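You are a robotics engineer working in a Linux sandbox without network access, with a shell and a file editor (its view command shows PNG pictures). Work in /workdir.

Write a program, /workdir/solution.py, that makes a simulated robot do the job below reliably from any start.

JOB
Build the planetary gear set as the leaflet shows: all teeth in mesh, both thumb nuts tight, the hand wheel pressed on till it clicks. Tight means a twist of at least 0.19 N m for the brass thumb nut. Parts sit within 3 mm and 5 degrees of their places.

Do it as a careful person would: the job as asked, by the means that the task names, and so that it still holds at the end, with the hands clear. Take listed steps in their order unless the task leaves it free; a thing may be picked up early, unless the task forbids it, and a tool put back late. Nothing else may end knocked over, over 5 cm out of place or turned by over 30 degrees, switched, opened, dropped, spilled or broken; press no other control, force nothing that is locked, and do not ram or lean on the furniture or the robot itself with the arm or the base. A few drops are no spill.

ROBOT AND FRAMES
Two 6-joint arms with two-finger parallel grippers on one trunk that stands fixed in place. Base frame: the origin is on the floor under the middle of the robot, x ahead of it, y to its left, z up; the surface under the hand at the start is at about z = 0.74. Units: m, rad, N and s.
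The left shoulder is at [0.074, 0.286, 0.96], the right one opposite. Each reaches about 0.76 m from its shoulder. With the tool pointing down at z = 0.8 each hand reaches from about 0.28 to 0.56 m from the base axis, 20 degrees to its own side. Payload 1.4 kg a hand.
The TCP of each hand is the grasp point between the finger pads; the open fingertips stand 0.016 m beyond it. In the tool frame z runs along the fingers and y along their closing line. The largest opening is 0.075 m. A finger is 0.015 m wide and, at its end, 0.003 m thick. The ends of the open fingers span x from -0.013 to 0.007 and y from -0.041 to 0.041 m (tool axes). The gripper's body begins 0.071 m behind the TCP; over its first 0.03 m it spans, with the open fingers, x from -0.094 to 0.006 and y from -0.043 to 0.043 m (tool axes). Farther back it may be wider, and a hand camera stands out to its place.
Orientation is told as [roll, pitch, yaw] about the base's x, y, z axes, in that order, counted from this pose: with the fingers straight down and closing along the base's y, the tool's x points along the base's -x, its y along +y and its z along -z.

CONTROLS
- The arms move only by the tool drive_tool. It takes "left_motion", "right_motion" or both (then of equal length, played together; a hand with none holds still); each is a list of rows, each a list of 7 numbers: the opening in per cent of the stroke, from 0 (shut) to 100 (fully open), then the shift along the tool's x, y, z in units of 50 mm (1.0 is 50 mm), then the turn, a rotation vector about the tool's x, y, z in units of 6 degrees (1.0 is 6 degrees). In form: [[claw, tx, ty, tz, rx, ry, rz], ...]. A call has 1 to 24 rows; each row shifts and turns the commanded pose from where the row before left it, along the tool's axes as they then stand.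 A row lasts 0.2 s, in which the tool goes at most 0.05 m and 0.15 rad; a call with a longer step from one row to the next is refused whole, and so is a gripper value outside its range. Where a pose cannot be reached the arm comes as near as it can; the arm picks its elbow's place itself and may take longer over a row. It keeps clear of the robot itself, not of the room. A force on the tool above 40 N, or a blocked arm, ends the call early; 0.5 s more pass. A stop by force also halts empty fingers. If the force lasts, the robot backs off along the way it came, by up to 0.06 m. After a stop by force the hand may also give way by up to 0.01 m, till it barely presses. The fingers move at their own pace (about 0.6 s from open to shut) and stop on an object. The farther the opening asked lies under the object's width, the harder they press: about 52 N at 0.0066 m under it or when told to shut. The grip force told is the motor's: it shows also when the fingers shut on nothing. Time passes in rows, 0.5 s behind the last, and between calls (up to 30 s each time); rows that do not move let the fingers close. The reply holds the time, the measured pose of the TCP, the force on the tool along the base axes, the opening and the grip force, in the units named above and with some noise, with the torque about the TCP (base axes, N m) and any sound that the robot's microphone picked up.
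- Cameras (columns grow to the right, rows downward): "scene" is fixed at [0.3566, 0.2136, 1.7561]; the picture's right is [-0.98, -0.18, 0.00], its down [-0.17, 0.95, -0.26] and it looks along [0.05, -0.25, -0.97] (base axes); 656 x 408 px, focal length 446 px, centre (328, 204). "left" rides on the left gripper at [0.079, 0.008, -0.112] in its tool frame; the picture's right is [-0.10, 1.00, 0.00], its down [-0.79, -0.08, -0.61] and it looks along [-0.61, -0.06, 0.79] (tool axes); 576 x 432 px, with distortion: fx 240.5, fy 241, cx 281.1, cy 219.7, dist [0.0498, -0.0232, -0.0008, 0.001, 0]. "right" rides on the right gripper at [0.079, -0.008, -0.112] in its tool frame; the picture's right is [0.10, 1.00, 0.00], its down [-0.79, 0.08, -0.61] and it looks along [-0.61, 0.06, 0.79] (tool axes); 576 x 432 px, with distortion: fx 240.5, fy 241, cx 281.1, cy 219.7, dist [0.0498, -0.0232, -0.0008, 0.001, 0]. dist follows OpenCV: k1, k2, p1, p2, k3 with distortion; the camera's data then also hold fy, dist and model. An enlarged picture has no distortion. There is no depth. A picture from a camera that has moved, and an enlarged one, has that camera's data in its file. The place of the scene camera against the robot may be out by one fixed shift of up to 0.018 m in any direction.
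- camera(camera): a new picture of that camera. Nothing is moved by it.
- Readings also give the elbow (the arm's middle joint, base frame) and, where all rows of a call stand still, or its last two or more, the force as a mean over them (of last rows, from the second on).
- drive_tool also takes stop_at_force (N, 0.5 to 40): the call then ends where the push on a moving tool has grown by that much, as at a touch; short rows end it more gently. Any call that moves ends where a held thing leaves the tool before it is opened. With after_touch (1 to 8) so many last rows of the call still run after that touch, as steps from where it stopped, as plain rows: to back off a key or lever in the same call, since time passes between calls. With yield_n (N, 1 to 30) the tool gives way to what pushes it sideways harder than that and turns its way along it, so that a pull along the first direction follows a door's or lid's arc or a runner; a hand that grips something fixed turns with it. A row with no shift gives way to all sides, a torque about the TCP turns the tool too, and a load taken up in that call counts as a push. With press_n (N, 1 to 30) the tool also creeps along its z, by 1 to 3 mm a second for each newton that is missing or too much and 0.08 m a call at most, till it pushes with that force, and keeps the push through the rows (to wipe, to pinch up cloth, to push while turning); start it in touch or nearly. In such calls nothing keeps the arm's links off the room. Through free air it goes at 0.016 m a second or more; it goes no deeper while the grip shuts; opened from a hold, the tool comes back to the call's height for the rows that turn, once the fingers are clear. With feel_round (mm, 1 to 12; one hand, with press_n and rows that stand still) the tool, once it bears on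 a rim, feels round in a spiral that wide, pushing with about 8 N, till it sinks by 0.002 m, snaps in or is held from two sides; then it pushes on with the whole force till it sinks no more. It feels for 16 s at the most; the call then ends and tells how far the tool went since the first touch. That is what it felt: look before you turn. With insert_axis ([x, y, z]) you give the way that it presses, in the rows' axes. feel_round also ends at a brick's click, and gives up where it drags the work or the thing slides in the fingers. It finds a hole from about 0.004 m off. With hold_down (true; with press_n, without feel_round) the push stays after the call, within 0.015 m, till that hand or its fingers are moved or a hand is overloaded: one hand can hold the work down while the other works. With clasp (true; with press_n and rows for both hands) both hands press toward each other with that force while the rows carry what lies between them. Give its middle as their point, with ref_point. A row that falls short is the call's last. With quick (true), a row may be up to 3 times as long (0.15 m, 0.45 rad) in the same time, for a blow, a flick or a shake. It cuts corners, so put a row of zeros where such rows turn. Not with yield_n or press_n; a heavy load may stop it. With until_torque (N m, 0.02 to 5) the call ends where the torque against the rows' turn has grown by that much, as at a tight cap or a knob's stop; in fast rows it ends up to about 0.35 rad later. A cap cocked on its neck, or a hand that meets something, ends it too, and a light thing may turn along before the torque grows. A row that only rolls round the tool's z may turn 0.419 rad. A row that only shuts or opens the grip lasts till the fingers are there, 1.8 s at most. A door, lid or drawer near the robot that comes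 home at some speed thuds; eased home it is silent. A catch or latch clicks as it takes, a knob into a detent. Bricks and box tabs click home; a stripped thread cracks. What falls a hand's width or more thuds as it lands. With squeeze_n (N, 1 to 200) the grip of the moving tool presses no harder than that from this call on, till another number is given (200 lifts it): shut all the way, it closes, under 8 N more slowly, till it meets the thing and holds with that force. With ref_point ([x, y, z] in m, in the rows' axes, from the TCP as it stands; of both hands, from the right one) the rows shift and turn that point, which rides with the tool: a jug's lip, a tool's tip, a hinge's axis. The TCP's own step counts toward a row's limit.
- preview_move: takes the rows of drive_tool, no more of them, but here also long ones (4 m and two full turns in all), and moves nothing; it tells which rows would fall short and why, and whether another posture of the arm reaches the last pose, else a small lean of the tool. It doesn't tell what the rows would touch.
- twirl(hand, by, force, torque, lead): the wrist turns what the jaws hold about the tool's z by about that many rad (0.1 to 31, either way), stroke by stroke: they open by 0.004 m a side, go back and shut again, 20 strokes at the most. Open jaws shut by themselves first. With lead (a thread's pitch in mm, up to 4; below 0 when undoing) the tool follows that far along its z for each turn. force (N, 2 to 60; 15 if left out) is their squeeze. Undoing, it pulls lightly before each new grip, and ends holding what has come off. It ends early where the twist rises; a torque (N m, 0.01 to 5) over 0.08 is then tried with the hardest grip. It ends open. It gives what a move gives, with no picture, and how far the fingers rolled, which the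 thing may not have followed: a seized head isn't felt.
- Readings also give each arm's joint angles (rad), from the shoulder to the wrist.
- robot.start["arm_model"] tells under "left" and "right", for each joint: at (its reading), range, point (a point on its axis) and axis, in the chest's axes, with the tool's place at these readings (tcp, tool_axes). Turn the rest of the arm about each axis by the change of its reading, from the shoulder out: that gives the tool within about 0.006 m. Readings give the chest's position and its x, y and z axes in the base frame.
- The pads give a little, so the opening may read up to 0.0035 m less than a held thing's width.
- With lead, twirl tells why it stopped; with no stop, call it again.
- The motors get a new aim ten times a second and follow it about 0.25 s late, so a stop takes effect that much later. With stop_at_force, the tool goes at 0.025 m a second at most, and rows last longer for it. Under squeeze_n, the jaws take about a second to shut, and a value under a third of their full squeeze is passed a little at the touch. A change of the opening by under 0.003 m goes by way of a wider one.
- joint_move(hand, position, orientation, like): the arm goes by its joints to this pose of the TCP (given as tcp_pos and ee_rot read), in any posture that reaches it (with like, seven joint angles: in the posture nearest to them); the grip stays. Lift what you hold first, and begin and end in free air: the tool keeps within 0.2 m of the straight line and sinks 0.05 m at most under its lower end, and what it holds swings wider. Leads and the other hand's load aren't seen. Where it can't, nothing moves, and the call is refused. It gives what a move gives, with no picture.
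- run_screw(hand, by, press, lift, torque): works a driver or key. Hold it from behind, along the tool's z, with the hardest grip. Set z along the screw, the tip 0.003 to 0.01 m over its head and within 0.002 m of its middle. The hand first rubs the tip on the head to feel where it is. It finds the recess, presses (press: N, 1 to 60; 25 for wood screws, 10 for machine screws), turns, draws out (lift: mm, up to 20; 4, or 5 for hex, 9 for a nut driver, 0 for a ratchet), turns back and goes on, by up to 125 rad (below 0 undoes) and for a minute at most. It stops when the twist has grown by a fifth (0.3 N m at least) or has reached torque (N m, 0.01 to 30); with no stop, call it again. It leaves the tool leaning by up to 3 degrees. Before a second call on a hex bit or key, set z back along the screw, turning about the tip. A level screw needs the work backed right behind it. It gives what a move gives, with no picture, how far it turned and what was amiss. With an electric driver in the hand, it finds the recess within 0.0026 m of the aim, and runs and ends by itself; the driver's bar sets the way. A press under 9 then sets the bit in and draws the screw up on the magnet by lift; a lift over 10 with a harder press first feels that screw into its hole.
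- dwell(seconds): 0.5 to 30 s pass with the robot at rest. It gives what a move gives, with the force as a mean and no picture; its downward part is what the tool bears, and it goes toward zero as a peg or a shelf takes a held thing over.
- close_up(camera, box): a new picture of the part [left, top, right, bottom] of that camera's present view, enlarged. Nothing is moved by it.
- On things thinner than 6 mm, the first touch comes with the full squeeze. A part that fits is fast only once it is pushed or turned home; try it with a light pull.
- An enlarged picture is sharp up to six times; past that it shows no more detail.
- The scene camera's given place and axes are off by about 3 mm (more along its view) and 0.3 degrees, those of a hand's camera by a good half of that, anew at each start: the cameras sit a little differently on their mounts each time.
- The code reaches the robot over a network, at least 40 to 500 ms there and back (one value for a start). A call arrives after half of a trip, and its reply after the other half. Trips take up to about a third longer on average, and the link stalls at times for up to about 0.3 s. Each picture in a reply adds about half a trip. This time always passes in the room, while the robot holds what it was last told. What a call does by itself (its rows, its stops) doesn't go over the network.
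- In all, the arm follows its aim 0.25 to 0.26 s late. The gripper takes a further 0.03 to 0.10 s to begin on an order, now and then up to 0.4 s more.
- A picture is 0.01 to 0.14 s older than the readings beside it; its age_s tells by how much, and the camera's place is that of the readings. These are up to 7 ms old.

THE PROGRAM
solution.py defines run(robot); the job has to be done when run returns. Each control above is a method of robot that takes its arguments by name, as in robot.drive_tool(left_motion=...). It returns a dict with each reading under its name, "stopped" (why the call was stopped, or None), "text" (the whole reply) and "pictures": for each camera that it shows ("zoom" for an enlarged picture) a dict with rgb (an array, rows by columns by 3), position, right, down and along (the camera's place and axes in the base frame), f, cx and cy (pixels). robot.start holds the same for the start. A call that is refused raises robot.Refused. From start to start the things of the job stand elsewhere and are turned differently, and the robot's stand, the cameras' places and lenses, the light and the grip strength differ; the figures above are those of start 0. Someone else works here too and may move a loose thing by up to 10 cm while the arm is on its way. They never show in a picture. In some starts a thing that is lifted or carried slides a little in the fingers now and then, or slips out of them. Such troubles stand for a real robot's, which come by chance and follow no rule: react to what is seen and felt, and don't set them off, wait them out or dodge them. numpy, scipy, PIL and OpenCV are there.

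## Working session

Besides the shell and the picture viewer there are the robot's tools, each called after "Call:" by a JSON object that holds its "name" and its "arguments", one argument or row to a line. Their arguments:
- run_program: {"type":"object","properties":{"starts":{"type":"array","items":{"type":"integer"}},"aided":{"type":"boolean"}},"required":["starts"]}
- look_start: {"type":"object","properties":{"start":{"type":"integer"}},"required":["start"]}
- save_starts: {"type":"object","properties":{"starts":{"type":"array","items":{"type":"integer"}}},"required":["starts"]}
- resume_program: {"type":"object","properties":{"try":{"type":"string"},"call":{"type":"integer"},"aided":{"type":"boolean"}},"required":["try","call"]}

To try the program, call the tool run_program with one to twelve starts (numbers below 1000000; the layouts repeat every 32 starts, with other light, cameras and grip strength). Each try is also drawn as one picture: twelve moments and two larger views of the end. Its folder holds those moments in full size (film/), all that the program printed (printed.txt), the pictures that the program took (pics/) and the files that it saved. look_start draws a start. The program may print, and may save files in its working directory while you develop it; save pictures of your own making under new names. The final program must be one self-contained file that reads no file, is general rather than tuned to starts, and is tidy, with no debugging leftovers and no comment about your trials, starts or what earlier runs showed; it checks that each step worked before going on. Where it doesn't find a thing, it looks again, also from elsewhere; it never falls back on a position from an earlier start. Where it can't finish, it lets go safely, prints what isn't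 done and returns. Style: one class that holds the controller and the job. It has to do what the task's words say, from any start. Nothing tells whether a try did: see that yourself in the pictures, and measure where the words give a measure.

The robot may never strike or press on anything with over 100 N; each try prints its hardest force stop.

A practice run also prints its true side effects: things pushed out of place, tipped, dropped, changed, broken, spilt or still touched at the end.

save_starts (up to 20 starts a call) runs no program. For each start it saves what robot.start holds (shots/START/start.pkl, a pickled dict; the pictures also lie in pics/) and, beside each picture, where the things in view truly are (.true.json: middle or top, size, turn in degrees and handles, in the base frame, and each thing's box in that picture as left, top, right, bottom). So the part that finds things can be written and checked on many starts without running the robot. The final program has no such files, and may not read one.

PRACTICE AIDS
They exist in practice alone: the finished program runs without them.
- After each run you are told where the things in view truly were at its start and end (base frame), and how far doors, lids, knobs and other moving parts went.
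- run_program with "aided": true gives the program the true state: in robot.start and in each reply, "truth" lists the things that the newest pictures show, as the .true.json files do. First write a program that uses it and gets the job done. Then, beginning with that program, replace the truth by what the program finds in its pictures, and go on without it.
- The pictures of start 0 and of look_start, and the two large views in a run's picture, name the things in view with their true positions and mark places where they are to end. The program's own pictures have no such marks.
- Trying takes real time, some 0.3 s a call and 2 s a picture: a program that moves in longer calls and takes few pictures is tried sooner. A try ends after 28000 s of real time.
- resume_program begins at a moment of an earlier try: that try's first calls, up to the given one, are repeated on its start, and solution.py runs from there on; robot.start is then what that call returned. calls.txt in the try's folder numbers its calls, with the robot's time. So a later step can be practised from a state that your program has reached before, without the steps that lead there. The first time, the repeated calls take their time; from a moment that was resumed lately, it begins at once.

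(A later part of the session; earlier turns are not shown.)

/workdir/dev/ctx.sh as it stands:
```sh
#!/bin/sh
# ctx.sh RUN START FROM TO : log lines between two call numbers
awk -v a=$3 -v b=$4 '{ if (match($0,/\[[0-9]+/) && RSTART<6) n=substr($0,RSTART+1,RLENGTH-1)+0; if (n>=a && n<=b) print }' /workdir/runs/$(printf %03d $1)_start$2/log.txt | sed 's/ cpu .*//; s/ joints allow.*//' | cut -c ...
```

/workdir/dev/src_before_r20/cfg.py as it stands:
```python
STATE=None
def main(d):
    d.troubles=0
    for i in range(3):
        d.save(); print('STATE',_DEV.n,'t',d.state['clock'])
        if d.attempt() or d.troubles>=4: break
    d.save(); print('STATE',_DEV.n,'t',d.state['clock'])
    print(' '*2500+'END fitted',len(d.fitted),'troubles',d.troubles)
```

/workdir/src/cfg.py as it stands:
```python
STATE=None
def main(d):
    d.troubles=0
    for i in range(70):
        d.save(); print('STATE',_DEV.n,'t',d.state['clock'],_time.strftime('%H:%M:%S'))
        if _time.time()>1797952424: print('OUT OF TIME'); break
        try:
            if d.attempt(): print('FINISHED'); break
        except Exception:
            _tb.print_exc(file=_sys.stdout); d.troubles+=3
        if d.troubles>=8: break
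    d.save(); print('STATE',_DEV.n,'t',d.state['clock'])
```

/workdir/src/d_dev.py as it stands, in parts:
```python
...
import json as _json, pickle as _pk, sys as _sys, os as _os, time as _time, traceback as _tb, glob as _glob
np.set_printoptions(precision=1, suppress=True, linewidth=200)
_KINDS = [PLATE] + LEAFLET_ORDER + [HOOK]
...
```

```bash
cd /workdir; sh dev/ctx.sh 20 3 377 480 150 | grep -v "ring gear 0.9"; echo ......; sh dev/ctx.sh 20 3 540 660 130 | grep -vE "(sleeve|plate) 0.9"
```

```text
   [380] plate 0.97/314 d [ 1.6 -1.2  1.2] r [-0.  -0.2  0. ] at (402.5 -127.7 741.2 yaw 160.3 lean 0.2) TRUE [ 7.4  5.8 -1.2] tilt 0
[381-383] settle err [ 0.1 -0.5 -0.7] 0.4 lead [4.4 0.4 1.2]
   [385] plate 0.96/195 d [0.5 0.4 0.5] r [ 0.1 -0.1  0. ] at (403.0 -127.3 740.5 yaw 160.3 lean 0.2) TRUE [ 7.   5.3 -0.5] tilt 0
[385-388] settle err [-0.7  0.8 -0.8] 0.8 lead [ 5.1 -0.4  6. ]
   [390] plate 0.97/204 d [-0.3 -0.6  0.8] r [ 0.2 -0.1 -0. ] at (402.7 -127.9 740.8 yaw 160.3 lean 0.2) TRUE [ 7.2  5.9 -0.8] tilt 0
[390-393] settle err [-0.1  0.9 -2.1] 0.5 lead [ 3.1 -1.   4.8]
   [395] plate 0.61/125 d [ 6.3 -2.6  0.8] r [ 0.  -0.  -0.1] at (409.0 -130.5 740.8 yaw 160.2 lean 0.0) TRUE [ 1.   8.5 -0.8] tilt 0
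[395-398] settle err [-0.9  0.2 -1.6] 0.3 lead [4.5 0.6 2.8]
[398-402] lower left 11.4 err [ 1.5 -0.9 11.4] 0.4 lead [ 3.   1.4 -4.1] F [2.3, -2.2, 1.7]
   [406] plate 0.91/287 d [-7.2  1.3  0.2] r [0.1 0.  0.1] at (401.9 -129.2 740.2 yaw 160.3 lean 0.1) TRUE [ 8.1  7.2 -0.2] tilt 0
[407-410] settle err [ 0.5  0.3 -1.3] 0.4 lead [3.4 1.7 1.8]
   [412] plate 0.96/203 d [0.9 1.8 0.7] r [ 0.2 -0.1 -0. ] at (402.8 -127.4 740.7 yaw 160.3 lean 0.2) TRUE [ 7.2  5.3 -0.7] tilt 0
[412-414] settle err [ 0.1 -0.1  1.1] 0.6 lead [3.9 1.6 2.5]
   [416] plate 0.68/142 d [ 6.4 -3.1  0.8] r [-0.2 -0.1 -0.4] at (409.1 -130.5 740.8 yaw 159.8 lean 0.2) TRUE [ 0.9  8.7 -0.8] tilt 0
[416-419] settle err [-0.4  0.7 -3.3] 0.4 lead [4.1 1.5 2.8]
   [421] plate 0.48/85 d [ 8.5 -2.2  0.4] r [ 0.3 -0.2  0.5] at (417.6 -132.8 740.4 yaw 160.3 lean 0.3) TRUE [-7.7 10.7 -0.4] tilt 0
   [424] !! None | ["left hand out of reach, approached as far as the arm can: row 1 (row 1: the arm can't take that pose from this posture; short by 
[421-424] settle err [-4.2  1.9  0.5] 2.3 lead [0. 0. 0.]
[424-429] lower left 9.8 err [-2.7  1.6  9.8] 1.4 lead [  2.7  -1.8 -11.6] F [-2.4, 1.8, 4.1]
   [433] plate 0.79/274 d [-15.3   3.9   0. ] r [0.1 0.  0.1] at (402.2 -128.9 740.0 yaw 160.4 lean 0.1) TRUE [ 7.7  6.8 -0. ] tilt 0
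[434-437] settle err [ 5.8 -2.   6.3] 6.7 lead [-31.4   9.8 -24.6]
   [439] plate 0.97/175 d [-3.7 -0.5 -0.4] r [-0.  -0.2 -0.3] at (398.6 -129.4 739.6 yaw 160.0 lean 0.2) TRUE [11.3  7.5  0.4] tilt 0
[440-443] settle err [ 5.5 -2.6  7.5] 7.2 lead [-31.3  13.  -27.9]
   [445] plate 0.99/206 d [ 0.8 -0.2 -0.8] r [ 0.  -0.2 -0. ] at (399.4 -129.7 739.2 yaw 160.0 lean 0.3) TRUE [10.5  7.7  0.8] tilt 0
[446-449] settle err [ 5.3 -2.9  7.4] 6.8 lead [-28.7  13.8 -28.4]
   [451] plate 1.00/206 d [ 0.4  0.3 -0.8] r [-0.  -0.2  0. ] at (399.8 -129.4 739.2 yaw 160.0 lean 0.2) TRUE [10.1  7.4  0.8] tilt 0
[452-455] settle err [ 5.4 -2.9  7.6] 6.9 lead [-28.8  12.8 -27.6]
[455-459] lower left 21.1 err [ 4.7 -4.7 21.1] 8.3 lead [-33.7  17.6 -42.4] F [0.4, 2.3, 12.1]
TROUBLE: the ring gear does not go on
STATE 462 t 669.9 14:25:08
[462-467] survey (399.8 -129.4 740.0 yaw 160.0 lean 0.0) th(454,-348|1.00) th(331,-239|1.00) ha(595,-215|0.99) sp(624,91|0.93) sp(392,320|0.90) br(382
[467-467] free_spot ring gear (460.0 40.0 740.0 yaw -20.0 lean 0.0)
[471-473] lower left 3.2 err [ 3.4 -2.1  3.2] 2.9 lead [-14.    5.8  -6.8] F [-1.2, 0.2, 3.6]
STATE 476 t 698.6 14:26:01
[476-481] survey (399.8 -129.4 740.0 yaw 160.0 lean 0.0) th(454,-348|1.00) th(331,-239|1.00) ha(595,-215|0.99) ri(474,34|0.97) sp(624,91|0.93) sp(392,
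......
   [540] spacer sleeve 0.84/108 d [1.  1.6 0.3] r [ 0.1 -0.  -0. ] at (393.7 321.1 740.3 yaw -0.0 lean 0.1) TRUE [ 5.3  5.  -0.2] 
   [543] spacer sleeve 0.84/97 d [ 0.4  0.6 -0.1] r [ 0.4  0.3 -0. ] at (394.1 321.7 740.3 yaw 0.0 lean 0.5) TRUE [ 4.8  4.4 -0.1]
[543-546] settle err [0.4 0.4 0.4] 2.1 lead [-5.2  5.3 12.6]
   [549] spacer sleeve 0.83/50 d [-2.3 -0.4  0.4] r [-0.2  4.6 -0. ] at (398.2 316.6 748.6 yaw 0.3 lean 3.6) TRUE [ 5.9  5.1 -0.4]
   [552] plate 0.89/290 d [ 1.1 -2.7  0.2] r [ 0.3 -0.4  0.1] at (402.6 -128.6 740.2 yaw 160.3 lean 0.5) TRUE [ 7.1  6.5 -0.2] til
[553-556] settle err [ 1.  -2.8  6.2] 2.6 lead [-11.3   4.2   0.5]
   [558] plate 0.87/275 d [-1.3 -1.6  0.4] r [-0.3 -0.2 -0.1] at (401.4 -130.1 740.4 yaw 160.2 lean 0.4) TRUE [ 8.6  8.3 -0.4] til
[559-562] settle err [ 0.7 -1.4  3.7] 2.4 lead [-11.5   3.9   3.2]
   [564] plate 0.83/279 d [0.3 1.  0.6] r [ 0.2 -0.3  0. ] at (401.7 -129.1 740.6 yaw 160.3 lean 0.3) TRUE [ 8.2  7.  -0.6] tilt 0
[564-567] settle err [ 0.6 -1.4  3.3] 2.3 lead [-10.7   3.4   3.2]
   [569] plate 0.88/245 d [0.8 0.1 0.5] r [ 0.2 -0.4  0.1] at (402.5 -129.0 740.5 yaw 160.3 lean 0.4) TRUE [ 7.3  7.  -0.5] tilt 0
[569-572] settle err [-0.8  1.  -1.8] 2.3 lead [-10.4   3.6   5. ]
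[572-576] lower left 48.0 err [ 2.5 -3.8 48. ] 3.2 lead [-13.    7.5  -2.6] F [0.5, -0.4, 2.1]
   [580] plate 0.88/262 d [-0.3 -0.6  0.6] r [-0.3 -0.2 -0. ] at (402.2 -129.6 740.6 yaw 160.3 lean 0.3) TRUE [ 7.7  7.8 -0.6] til
[581-584] settle err [ 0.1 -0.4  1.1] 2.1 lead [-11.7   2.4   3.8]
   [586] plate 0.87/270 d [-0.7 -0.2  0.6] r [ 0.2 -0.4 -0.1] at (401.5 -129.8 740.6 yaw 160.2 lean 0.4) TRUE [ 8.3  7.8 -0.6] til
[586-589] settle err [ 0.2 -0.3  1.9] 2.4 lead [-11.8   3.1   3.2]
   [591] plate 0.85/266 d [-0.5  0.3  0.7] r [ 0.3 -0.2  0. ] at (401.0 -129.6 740.7 yaw 160.2 lean 0.4) TRUE [ 8.8  7.4 -0.7] til
[591-594] settle err [ 0.8 -0.4  1.4] 2.2 lead [-12.    3.3   3.6]
   [596] plate 0.88/242 d [ 0.6 -0.2  0.6] r [ 0.2 -0.4  0. ] at (401.6 -129.8 740.6 yaw 160.2 lean 0.4) TRUE [ 8.2  7.8 -0.6] til
[596-599] settle err [-0.7  1.1 -2. ] 2.2 lead [-11.7   3.2   4.5]
[599-603] lower left 47.4 err [ 1.4 -3.6 47.4] 3.0 lead [-13.3   6.8  -2.7] F [1.0, -1.0, 2.0]
   [607] plate 0.87/258 d [1.1 0.8 0.5] r [-0.1 -0.3  0.1] at (402.7 -129.0 740.5 yaw 160.3 lean 0.3) TRUE [ 7.2  7.1 -0.5] tilt 0
[608-611] settle err [ 0.7 -0.7  2.6] 2.4 lead [-12.9   3.1   2. ]
   [613] plate 0.86/280 d [-1.9 -0.6  0.9] r [ 0.3 -0.2 -0.1] at (400.8 -129.5 740.9 yaw 160.2 lean 0.3) TRUE [ 9.1  7.5 -0.9] til
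[613-616] settle err [ 0.9 -1.9  4.6] 2.3 lead [-12.2   3.    3.5]
   [618] plate 0.86/268 d [-0.3 -0.3  0.7] r [ 0.3 -0.2 -0. ] at (400.4 -129.8 740.7 yaw 160.2 lean 0.4) TRUE [ 9.4  7.8 -0.7] til
[618-621] settle err [1.7 0.1 1.6] 2.3 lead [-12.8   3.1   3. ]
   [623] plate 0.85/238 d [1.8 0.4 0.7] r [ 0.  -0.3  0.1] at (402.3 -129.5 740.7 yaw 160.3 lean 0.3) TRUE [ 7.6  7.5 -0.7] tilt 0
[623-626] settle err [-0.8 -0.  -1.3] 2.5 lead [-11.3   3.8   2.4]
[626-630] lower left 47.6 err [ 2.1 -1.7 47.6] 2.8 lead [-13.4   5.6  -4.3] F [0.7, -1.4, 2.6]
TROUBLE: the spacer sleeve does not go on
STATE 633 t 903.6 14:33:04
TROUBLE: the left arm fell short (None)
STATE 637 t 914.3 14:33:21
TROUBLE: the left arm fell short (None)
STATE 640 t 918.4 14:33:26
TROUBLE: the left arm fell short (None)
STATE 643 t 922.4 14:33:32
TROUBLE: the left arm fell short (None)
STATE 646 t 926.5 14:33:38
TROUBLE: the left arm fell short (None)
STATE 649 t 930.7 14:33:44
TROUBLE: the left arm fell short (None)
STATE 652 t 934.8
```

```bash
cd /workdir; sh dev/ctx.sh 20 9 436 512 150; grep -m1 -A1 "\[424\] !!" runs/020_start3/log.txt
```

```text
   [439] ring gear 0.95/681 d [ 0.9 -0.9 -0. ] r [ 0.5 -0.1 -1. ] at (655.1 308.2 754.4 yaw -32.0 lean 0.9) TRUE [ 3.8 -8.1 -0.2] tilt 1
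   [441] ring gear 0.95/680 d [ 0.2 -0.2  0. ] r [0.  0.1 0.1] at (405.8 -17.9 810.8 yaw -54.6 lean 0.8) TRUE [ 3.1 -6.  -0.5] tilt 1
   [442] plate 0.91/209 d [1.3 0.1 0.7] r [0.2 0.1 0.1] at (411.4 -20.1 740.7 yaw 120.5 lean 0.3) TRUE [ 3.6 -6.1 -0.7] tilt 0
[443-444] settle err [ 0.3 -0.4 -0.4] 0.5 lead [ 0.4  0.6 -0.6]
   [445] ring gear 0.93/654 d [0.  0.  0.3] r [-0.  0.  0.] at (411.6 -20.2 768.5 yaw -54.6 lean 0.5) TRUE [ 2.4 -6.8  0.8] tilt 1
   [446] plate 0.57/126 d [  9.9 -14.7  -0.1] r [-0.  -0.1  0.4] at (421.3 -34.8 739.9 yaw 120.8 lean 0.1) TRUE [-6.3  8.8  0.1] tilt 0
[446-449] settle err [-3.7  3.8 -2.8] 4.2 lead [ 13.2 -13.4  10.6]
   [450] ring gear 0.93/657 d [ 0.4 -0.   0.5] r [0.1 0.1 0.3] at (416.1 -29.1 764.6 yaw -53.6 lean 4.3) TRUE [ 3.4 -5.4 -0.3] tilt 5
   [451] plate 0.39/105 d [16.9 -9.4 -1.8] r [ 0.1 -0.4  8.1] at (438.2 -44.2 738.2 yaw 128.9 lean 0.4) TRUE [-23.4  18.3   1.8] tilt 0
TROUBLE: the plate is not where it was
STATE 453 t 646.6 14:22:30
[453-458] survey (410.2 -19.8 740.0 yaw 120.0 lean 0.0) ha(573,-190|0.98) th(479,-199|0.98) th(358,-183|0.97) br(505,-358|0.84) sp(613,178|0.51)
[458-458] free_spot ring gear (260.0 -120.0 740.0 yaw -160.0 lean 0.0)
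   [462] ring gear 0.91/660 d [-0.1 -0.8  0.4] r [ 0.1 -0.2 -0.2] at (264.0 -119.3 815.0 yaw -160.0 lean 0.4) TRUE [ 5.1 -5.6 -1.8] tilt 1
[463-465] lower left 3.0 err [-0.7 -2.5  3. ] 0.3 lead [-1.5 -0.1 -7. ] F [0.6, 1.5, 1.6]
STATE 468 t 679.3 14:23:28
[468-474] survey (410.2 -19.8 740.0 yaw 120.0 lean 0.0) ha(573,-190|0.98) th(479,-199|0.98) th(358,-183|0.97) ri(263,-120|0.93) br(505,-358|0.84) sp(6
   [476] ring gear 0.89/771 d [-0.5 -0.7  0.2] r [-0.2  0.2 -0. ] at (262.3 -120.9 740.2 yaw -0.0 lean 0.3) TRUE [ 2.7 -7.1  0. ] tilt 0
   [479] ring gear 0.89/678 d [ 0.5 -0.7  0.2] r [ 0.1  0.  -0.1] at (262.8 -121.6 740.4 yaw 19.8 lean 0.1) TRUE [ 2.2 -6.4 -0.1] tilt 0
[479-482] settle err [ 0.6  0.4 -0.2] 0.5 lead [0.4 2.7 0.3]
   [485] ring gear 0.88/603 d [1.6 0.9 0.1] r [ 0.2 -0.1 -1.6] at (262.0 -122.4 758.9 yaw 18.4 lean 0.3) TRUE [ 3.  -6.6 -0.6] tilt 0
[474-485] pick ring gear right tilt 0 cost 0.4 w 6.9
   [487] ring gear 0.94/631 d [-1.1 -0.5 -0.2] r [ 0.  -0.  -0.1] at (408.0 -24.0 816.2 yaw -55.1 lean 0.2) TRUE [ 4.  -8.   0.1] tilt 0
   [488] plate 0.94/330 d [0.7 1.9 0.3] r [0.5 0.1 0.2] at (410.9 -17.8 740.3 yaw 120.2 lean 0.5) TRUE [ 3.9 -8.4 -0.3] tilt 0
[489-492] settle err [1.6 0.9 1.1] 0.4 lead [ 1.4  1.9 -2.3]
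   [493] ring gear 0.91/614 d [-1.1 -0.2 -0.2] r [-0. -0.  0.] at (411.5 -16.9 769.5 yaw -54.8 lean 0.3) TRUE [ 3.5 -7.1 -0.2] tilt 0
   [494] plate 0.98/237 d [ 1.3 -0.7 -0.3] r [ 0.3 -0.1  0.1] at (412.2 -18.5 739.7 yaw 120.3 lean 0.3) TRUE [ 2.6 -7.6  0.3] tilt 0
[494-497] settle err [ 0.4  0.2 -2.3] 0.2 lead [2.8 1.9 0.1]
   [498] ring gear 0.92/610 d [-1.2 -0.1 -0.3] r [-0.1  0.   0. ] at (411.4 -18.5 764.8 yaw -54.7 lean 0.6) TRUE [ 3.5 -6.5  0.4] tilt 0
   [499] plate 0.98/243 d [ 0.2 -0.4  0. ] r [ 0.4 -0.  -0.1] at (412.5 -18.9 740.0 yaw 120.3 lean 0.4) TRUE [ 2.3 -7.2 -0. ] tilt 0
[499-503] lower left 11.8 err [ 2.5  0.6 11.8] 0.6 lead [ 0.2  1.3 -8.5] F [-1.6, -0.5, 4.9]
   [506] ring gear 0.92/625 d [-0.7  0.  -0.1] r [ 0.3 -0.2 -0.1] at (408.4 -22.3 814.0 yaw -54.6 lean 0.1) TRUE [ 3.5 -7.7  0.3] tilt 0
   [507] plate 0.93/310 d [-0.7  0.8  0.2] r [ 0.3  0.1 -0.1] at (411.8 -18.0 740.2 yaw 120.2 lean 0.3) TRUE [ 3.1 -8.1 -0.2] tilt 0
[508-511] settle err [-0.5  1.4 -1.8] 0.4 lead [2.4 2.1 1.2]
   [512] ring gear 0.89/597 d [-1.3 -0.2 -0.3] r [-0.1  0.   0. ] at (409.7 -16.5 765.9 yaw -54.6 lean 0.6) TRUE [ 4.2 -8.5  0.3] tilt 1
   [424] !! None | ["left hand out of reach, approached as far as the arm can: row 1 (row 1: the arm can't take that pose from this posture; short by 0.004 m and 0.0 rad)", "left joints allow a turn about the tool's z of: [0.0, -1.396]"]
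[421-424] settle err [-4.2  1.9  0.5] 2.3 lead [0. 0. 0.] cpu 0.0
```

```bash
cd /workdir; for s in 0 4 9; do echo == $s; grep -E "\] stroke" runs/020_start$s/log.txt | sed 's/ cpu .*//' | cut -c1-120; done; sed -i 's/np.set_printoptions(precision=1/np.set_printoptions(precision=1/' src/d_dev.py; sh dev/ctx.sh 20 0 570 640 110 | head -90
```

```text
== 0
[561-562] stroke False z 24.9 est 5.5 M [-0.07, 0.07, 0.06] F [0.5, -0.1, 3.4]
[571-579] stroke False z 25.1 est 5.0 M [-0.11, 0.06, 0.05] F [0.0, 0.4, 3.4]
[588-608] stroke False z 23.8 est 4.5 M [0.03, -0.03, 0.05] F [-1.5, -0.8, 3.3]
[617-641] stroke False z 24.1 est 4.0 M [0.04, 0.03, 0.06] F [0.9, -0.6, 4.2]
[650-651] stroke False z 23.4 est 3.5 M [0.0, 0.05, 0.01] F [1.2, -2.0, 4.9]
[659-667] stroke False z 22.9 est 3.0 M [0.1, -0.02, 0.03] F [1.6, -1.0, 6.3]
[676-702] stroke False z 21.9 est 2.5 M [-0.1, -0.05, 0.04] F [0.1, -0.1, 3.1]
[711-721] stroke False z 22.8 est 2.0 M [-0.08, 0.12, -0.03] F [1.7, 0.7, 3.8]
[730-756] stroke False z 20.0 est 1.6 M [-0.13, -0.04, -0.01] F [0.5, 0.4, 6.9]
[764-791] stroke False z 19.4 est 1.1 M [0.0, -0.17, 0.02] F [-0.2, -0.4, 4.8]
[800-827] stroke False z 20.8 est 0.6 M [-0.02, 0.12, 0.03] F [1.9, -0.3, 4.2]
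[836-863] stroke False z 20.4 est 0.1 M [0.1, -0.27, 0.0] F [-1.1, -0.7, 3.7]
[872-898] stroke True z 19.0 est 0.0 M [0.01, 0.09, 0.26] F [0.8, -1.4, 6.5]
[1018-1042] stroke False z 24.3 est 5.5 M [0.0, 0.0, 0.06] F [0.3, -1.1, 4.1]
[1051-1075] stroke False z 25.9 est 5.0 M [0.02, -0.15, 0.03] F [1.4, -1.9, 4.9]
[1084-1106] stroke False z 22.0 est 4.5 M [0.02, -0.01, 0.04] F [1.7, -1.3, 5.2]
[1114-1138] stroke False z 25.1 est 4.0 M [0.01, 0.03, 0.04] F [0.4, -0.5, 3.0]
[1145-1169] stroke False z 25.1 est 3.5 M [-0.06, 0.07, 0.03] F [1.1, -0.2, 4.9]
[1178-1204] stroke False z 22.5 est 3.0 M [0.04, -0.02, -0.01] F [0.3, -1.0, 4.9]
[1213-1237] stroke False z 23.0 est 2.5 M [-0.02, -0.13, -0.03] F [-0.8, -0.5, 6.0]
[1244-1265] stroke False z 22.6 est 2.0 M [0.18, 0.13, 0.05] F [2.4, -3.1, 5.5]
[1272-1296] stroke False z 21.8 est 1.6 M [0.17, 0.36, 0.03] F [2.9, -2.6, 4.1]
[1305-1332] stroke False z 20.7 est 1.1 M [-0.06, 0.15, 0.05] F [-1.4, 0.9, 2.4]
[1341-1361] stroke False z 20.3 est 0.6 M [-0.06, 0.06, 0.07] F [-1.0, 0.9, 3.6]
[1370-1396] stroke False z 20.4 est 0.1 M [-0.13, -0.17, -0.01] F [-2.1, 2.6, 3.6]
[1405-1455] stroke True z 19.3 est 0.0 M [0.11, 0.1, 0.25] F [1.8, -0.9, 6.3]
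== 4
[750-761] stroke False z 24.1 est 5.5 M [-0.31, 0.2, 0.03] F [0.2, -0.9, 3.4]
[769-796] stroke False z 24.4 est 5.0 M [0.18, -0.18, 0.04] F [-1.6, -2.1, 4.3]
[805-810] stroke False z 23.1 est 4.5 M [0.24, -0.09, 0.03] F [-0.3, -2.4, 3.1]
[819-846] stroke False z 23.8 est 4.0 M [-0.04, -0.06, 0.09] F [-0.7, -0.5, 3.7]
[855-867] stroke False z 25.1 est 3.5 M [0.01, -0.04, 0.03] F [0.3, 0.0, 4.0]
[875-902] stroke False z 23.0 est 3.0 M [0.04, 0.03, 0.07] F [3.1, 1.2, 4.4]
[911-929] stroke False z 22.5 est 2.5 M [-0.1, 0.04, -0.01] F [0.4, 0.2, 2.9]
[937-941] stroke False z 21.0 est 2.0 M [-0.16, 0.13, 0.0] F [0.8, 0.1, 4.8]
[950-976] stroke False z 22.7 est 1.6 M [0.03, -0.16, 0.02] F [0.4, -0.5, 4.1]
[985-1001] stroke False z 18.9 est 1.1 M [0.11, -0.19, 0.03] F [0.3, -0.5, 6.3]
[1008-1035] stroke False z 20.5 est 0.6 M [0.19, -0.15, 0.02] F [-0.6, -0.3, 4.2]
[1043-1055] stroke False z 19.1 est 0.1 M [-0.28, 0.27, 0.07] F [3.2, 1.7, 4.9]
[1064-1099] stroke True z 19.1 est 0.0 M [0.0, -0.09, 0.31] F [-1.1, -0.9, 6.2]
[1150-1158] stroke False z 21.7 est 5.5 M [0.04, -0.03, 0.03] F [2.0, -0.9, 4.7]
[1167-1194] stroke False z 23.9 est 5.0 M [0.05, 0.0, 0.03] F [1.5, -0.1, 3.4]
[1203-1230] stroke False z 24.4 est 4.5 M [0.08, 0.26, 0.02] F [2.2, -2.7, 4.3]
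[1238-1264] stroke False z 23.9 est 4.0 M [0.11, 0.29, 0.05] F [1.9, -1.7, 3.5]
[1273-1300] stroke False z 23.8 est 3.5 M [-0.08, -0.19, 0.01] F [-2.3, 1.1, 1.9]
[1309-1335] stroke False z 21.2 est 3.0 M [-0.2, -0.01, 0.06] F [-3.0, 1.0, 1.5]
[1342-1368] stroke False z 20.8 est 2.5 M [0.03, 0.31, 0.04] F [2.0, -1.0, 4.1]
[1377-1398] stroke False z 23.3 est 2.0 M [0.0, 0.05, 0.05] F [2.4, -2.7, 3.5]
[1407-1434] stroke False z 21.0 est 1.6 M [-0.06, -0.19, 0.01] F [-0.8, 0.1, 5.0]
[1443-1453] stroke False z 17.8 est 1.1 M [-0.09, -0.22, 0.03] F [0.0, 0.6, 5.6]
[1461-1488] stroke False z 20.3 est 0.6 M [-0.01, 0.22, 0.04] F [-1.2, 1.3, 3.2]
[1495-1521] stroke False z 19.1 est 0.1 M [-0.08, -0.27, 0.03] F [-1.7, 0.1, 4.1]
[1530-1557] stroke True z 17.3 est 0.0 M [0.2, 0.1, 0.26] F [1.3, -1.0, 6.1]
== 9
[770-782] stroke False z 25.1 est 5.5 M [0.0, 0.02, 0.0] F [2.3, -0.2, 3.2]
[791-805] stroke False z 24.7 est 5.0 M [-0.24, 0.26, 0.05] F [3.1, 1.3, 3.4]
[814-841] stroke False z 23.8 est 4.5 M [-0.37, 0.2, 0.03] F [3.9, 0.2, 4.1]
[848-853] stroke False z 23.6 est 4.0 M [-0.05, 0.01, -0.03] F [0.2, -0.9, 3.3]
[860-887] stroke False z 23.3 est 3.5 M [-0.03, -0.01, 0.07] F [-1.8, -0.9, 3.4]
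[896-922] stroke False z 24.4 est 3.0 M [-0.28, 0.26, 0.04] F [1.2, 1.9, 2.3]
[929-938] stroke False z 22.6 est 2.5 M [-0.07, 0.02, 0.06] F [1.4, -1.1, 4.3]
[947-972] stroke False z 22.6 est 2.0 M [0.2, -0.31, 0.07] F [-3.4, -1.9, 2.7]
[981-1007] stroke False z 21.6 est 1.6 M [0.11, -0.07, 0.01] F [1.2, -0.2, 4.3]
[1016-1037] stroke False z 21.6 est 1.1 M [0.02, -0.21, 0.04] F [0.7, 0.5, 4.0]
[1046-1073] stroke False z 18.8 est 0.6 M [0.08, -0.21, 0.02] F [-0.8, -1.3, 4.6]
[1081-1099] stroke False z 19.1 est 0.1 M [-0.11, 0.15, 0.03] F [1.8, 0.4, 5.4]
[1108-1132] stroke True z 17.5 est 0.0 M [0.0, 0.14, 0.3] F [0.0, -1.3, 5.9]
[1193-1218] stroke False z 23.0 est 5.5 M [-0.06, -0.02, 0.04] F [-0.4, 1.8, 4.2]
[1227-1252] stroke False z 25.8 est 5.0 M [-0.01, 0.0, 0.07] F [0.6, 0.3, 3.7]
[1260-1283] stroke False z 23.0 est 4.5 M [0.01, 0.02, 0.06] F [0.1, -0.1, 3.1]
[1292-1315] stroke False z 24.2 est 4.0 M [0.19, 0.19, 0.01] F [0.6, -2.1, 5.3]
[1324-1349] stroke False z 23.5 est 3.5 M [-0.1, -0.1, 0.06] F [-0.9, -0.4, 4.5]
[1358-1381] stroke False z 22.9 est 3.0 M [-0.09, -0.13, 0.02] F [0.9, -1.3, 5.9]
[1390-1415] stroke False z 23.3 est 2.5 M [0.0, 0.07, 0.04] F [-0.4, 0.3, 2.8]
[1423-1450] stroke False z 22.4 est 2.0 M [0.2, 0.39, -0.01] F [2.6, -2.2, 2.6]
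[1459-1483] stroke False z 21.4 est 1.6 M [-0.11, 0.12, 0.0] F [0.4, 0.2, 2.8]
[1492-1517] stroke False z 21.4 est 1.1 M [-0.06, -0.13, 0.01] F [0.0, -0.6, 4.1]
[1526-1553] stroke False z 19.5 est 0.6 M [0.07, 0.13, 0.0] F [-0.5, 1.6, 4.3]
[1561-1587] stroke False z 20.0 est 0.1 M [0.04, 0.22, 0.03] F [0.5, -0.8, 5.7]
[1596-1626] stroke True z 18.8 est 0.0 M [0.11, 0.03, 0.29] F [-1.7, -0.7, 5.3]
   [572] !! stopped in row 20 (right hand): the torque grew by the amount asked; the commanded pose is now the
    creep 2.49 [-0.03, 0.0, 0.04] [-1.4, -0.8, 3.1]
    creep 2.61 [-0.09, -0.12, 0.03] [-0.2, 0.2, 3.1]
    creep 2.73 [-0.11, 0.06, 0.01] [-1.6, 0.0, 4.6]
    creep 2.85 [0.19, -0.14, 0.03] [1.7, -0.6, 2.6]
    creep 2.97 [0.0, -0.01, 0.04] [0.0, -0.1, 4.1]
    creep 3.09 [0.07, -0.02, 0.03] [0.8, 0.1, 5.0]
    creep 3.11 [-0.11, 0.06, 0.05] [0.0, 0.4, 3.4]
[571-579] stroke False z 25.1 est 5.0 M [-0.11, 0.06, 0.05] F [0.0, 0.4, 3.4]
   [584] plate 0.83/200 d [ 0.  -0.5  1.2] r [0.1 0.  0.2] at (404.3 -39.9 741.2 yaw 88.6 lean 0.1) TRUE [-4.4
[584-587] settle err [-0.2 -0.2  0.2] 0.4 lead [1.3 0.8 3.4]
   [589] !! stopped in row 10 (right hand): the torque grew by the amount asked; the commanded pose is now the
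    creep 1.05 [-0.11, 0.17, 0.06] [-0.8, -0.1, 1.5]
    creep 1.17 [0.04, -0.18, 0.04] [-2.3, -0.9, 2.1]
    creep 1.29 [-0.02, 0.17, 0.02] [0.2, 0.7, 4.9]
    creep 1.41 [0.03, 0.17, 0.03] [1.2, 1.5, 5.0]
    creep 1.53 [-0.12, -0.22, 0.02] [1.1, 0.5, 3.0]
    creep 1.65 [0.08, -0.08, 0.08] [-1.6, -1.6, 3.4]
    creep 1.77 [0.18, 0.11, 0.06] [-1.4, -2.4, 3.1]
    creep 1.89 [0.06, 0.02, 0.02] [-1.2, -0.9, 3.5]
    creep 2.01 [0.01, 0.09, 0.05] [1.2, 0.1, 4.7]
    creep 2.13 [-0.02, -0.15, 0.03] [-0.6, -0.3, 3.7]
    creep 2.25 [-0.01, -0.15, 0.03] [-0.6, 0.0, 3.9]
    creep 2.37 [0.13, -0.12, -0.01] [1.2, 0.1, 3.8]
    creep 2.49 [0.03, -0.03, 0.03] [0.7, 0.5, 3.6]
    creep 2.61 [-0.1, 0.12, 0.04] [1.7, 0.2, 5.5]
    creep 2.73 [0.1, -0.19, 0.06] [-0.7, -1.0, 5.1]
    creep 2.85 [-0.22, 0.29, 0.02] [4.3, 1.5, 4.3]
    creep 2.97 [-0.11, 0.21, 0.0] [2.1, 1.4, 3.5]
    creep 3.09 [0.03, -0.08, 0.03] [-1.8, -1.7, 3.2]
    creep 3.11 [0.03, -0.03, 0.05] [-1.5, -0.8, 3.3]
[588-608] stroke False z 23.8 est 4.5 M [0.03, -0.03, 0.05] F [-1.5, -0.8, 3.3]
   [613] plate 0.82/196 d [ 0.3 -0.4  1.3] r [ 0.2 -0.  -0.1] at (404.6 -40.3 741.3 yaw 88.5 lean 0.2) TRUE [-
[613-616] settle err [0.3 0.3 0.6] 0.5 lead [1.1 0.4 1.9]
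   [618] !! stopped in row 6 (right hand): the torque grew by the amount asked; the commanded pose is now the 
    creep 0.53 [0.1, -0.16, 0.03] [-0.1, -0.3, 3.4]
    creep 0.65 [0.08, 0.14, 0.05] [0.3, -0.1, 2.4]
    creep 0.77 [0.09, 0.15, 0.02] [0.4, -0.8, 2.9]
    creep 0.89 [-0.05, 0.3, 0.03] [1.1, 0.5, 2.4]
    creep 1.01 [0.02, 0.26, 0.07] [-0.6, -0.3, 2.2]
    creep 1.13 [0.1, 0.31, 0.02] [1.4, 0.1, 4.3]
    creep 1.25 [0.06, 0.1, 0.03] [1.4, -1.0, 4.6]
    creep 1.37 [-0.02, -0.05, 0.05] [-1.7, -0.8, 4.5]
    creep 1.49 [0.05, 0.0, 0.01] [0.3, -1.4, 3.5]
    creep 1.61 [0.06, 0.18, 0.03] [0.6, -1.4, 2.2]
    creep 1.73 [-0.02, -0.09, 0.0] [-1.3, -1.6, 2.5]
    creep 1.85 [-0.13, -0.08, 0.03] [-2.5, -0.7, 3.5]
    creep 1.97 [0.01, -0.16, 0.04] [-2.5, -1.2, 3.0]
    creep 2.09 [0.04, 0.01, 0.0] [0.0, 0.2, 5.1]
    creep 2.21 [-0.14, 0.08, 0.03] [1.6, 1.1, 3.0]
    creep 2.33 [-0.11, -0.11, 0.01] [-2.1, -1.3, 2.8]
    creep 2.45 [0.24, 0.0, 0.03] [1.0, -1.1, 3.8]
    creep 2.57 [-0.09, 0.09, 0.0] [1.1, 0.5, 3.5]
    creep 2.69 [-0.01, 0.08, 0.02] [1.5, -0.5, 3.0]
    creep 2.81 [-0.04, 0.07, 0.04] [1.3, -0.8, 4.9]
    creep 2.93 [0.07, -0.18, 0.05] [-0.1, -0.1, 4.4]
    creep 3.05 [-0.07, 0.2, 0.06] [2.8, 1.4, 4.2]
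    creep 3.11 [0.04, 0.03, 0.06] [0.9, -0.6, 4.2]
[617-641] stroke False z 24.1 est 4.0 M [0.04, 0.03, 0.06] F [0.9, -0.6, 4.2]
```

```bash
cd /workdir; ls; ls runs | tail -30; wc -l src/*; ps aux | head -30; nproc; free -g
```

```text
dev
pics
runs
shots
solution.py
src
start0
003_start0
004_start0
005_start0
006_start0
007_start0
008_start0
009_start0
010_start0
011_start0
012_start0
013_start0
014_start0
015_start0
016_start0
017_start0
018_start0
019_start1
019_start3
019_start4
019_start5
020_start0
020_start1
020_start10
020_start11
020_start2
020_start3
020_start4
020_start5
020_start7
020_start9
   384 src/a_base.py
   275 src/b_vision.py
   811 src/c_job.py
    12 src/cfg.py
    81 src/d_dev.py
  1470 src/final.py
     1 src/mk.sh
  3034 total
USER       PID %CPU %MEM    VSZ   RSS TTY      STAT START   TIME COMMAND
root         1  0.3  0.3  65988 13544 ?        S<Ll 11:09   1:08 /process_api --firecracker-init --addr 0.0.0.0:2024 --max-ws-buffer-size 32768 --block-local-connections --log-vsock-port 5002 --control-vsock-port 5001 --listen-vsock-port 2024 --tcp-readiness-only --auth-required
root         2  0.0  0.0      0     0 ?        S    11:09   0:00 [kthreadd]
root         3  0.0  0.0      0     0 ?        S    11:09   0:00 [pool_workqueue_release]
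root         4  0.0  0.0      0     0 ?        I<   11:09   0:00 [kworker/R-rcu_gp]
root         5  0.0  0.0      0     0 ?        I<   11:09   0:00 [kworker/R-sync_wq]
root         6  0.0  0.0      0     0 ?        I<   11:09   0:00 [kworker/R-kvfree_rcu_reclaim]
root         7  0.0  0.0      0     0 ?        I<   11:09   0:00 [kworker/R-slub_flushwq]
root         8  0.0  0.0      0     0 ?        I<   11:09   0:00 [kworker/R-netns]
root        10  0.0  0.0      0     0 ?        I<   11:09   0:00 [kworker/0:0H-kblockd]
root        13  0.0  0.0      0     0 ?        I<   11:09   0:00 [kworker/R-mm_percpu_wq]
root        14  0.0  0.0      0     0 ?        S    11:09   0:00 [ksoftirqd/0]
root        15  0.0  0.0      0     0 ?        I    11:09   0:01 [rcu_preempt]
root        16  0.0  0.0      0     0 ?        S    11:09   0:00 [rcu_exp_par_gp_kthread_worker/0]
root        17  0.0  0.0      0     0 ?        S    11:09   0:00 [rcu_exp_gp_kthread_worker]
root        18  0.0  0.0      0     0 ?        S    11:09   0:00 [migration/0]
root        19  0.0  0.0      0     0 ?        I<   11:09   0:00 [kworker/R-vmap_drain]
root        20  0.0  0.0      0     0 ?        I<   11:09   0:00 [kworker/R-vmap_drain_helpers]
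root        21  0.0  0.0      0     0 ?        S    11:09   0:00 [cpuhp/0]
root        22  0.0  0.0      0     0 ?        S    11:09   0:00 [cpuhp/1]
root        23  0.0  0.0      0     0 ?        S    11:09   0:00 [migration/1]
root        24  0.0  0.0      0     0 ?        S    11:09   0:00 [ksoftirqd/1]
root        26  0.0  0.0      0     0 ?        I<   11:09   0:00 [kworker/1:0H-kblockd]
root        27  0.0  0.0      0     0 ?        S    11:09   0:00 [kdevtmpfs]
root        28  0.0  0.0      0     0 ?        I<   11:09   0:00 [kworker/R-inet_frag_wq]
root        29  0.0  0.0      0     0 ?        I    11:09   0:00 [rcu_tasks_kthread]
root        30  0.0  0.0      0     0 ?        I    11:09   0:00 [rcu_tasks_rude_kthread]
root        31  0.0  0.0      0     0 ?        I<   11:09   0:00 [kworker/R-cgroup_pidlist_destroy]
root        32  0.0  0.0      0     0 ?        S    11:09   0:00 [kauditd]
root        33  0.0  0.0      0     0 ?        S<   11:09   0:00 [pr/ttyS0]
2
               total        used        free      shared  buff/cache   available
Mem:               3           0           3           0           0           3
Swap:              0           0           0
```

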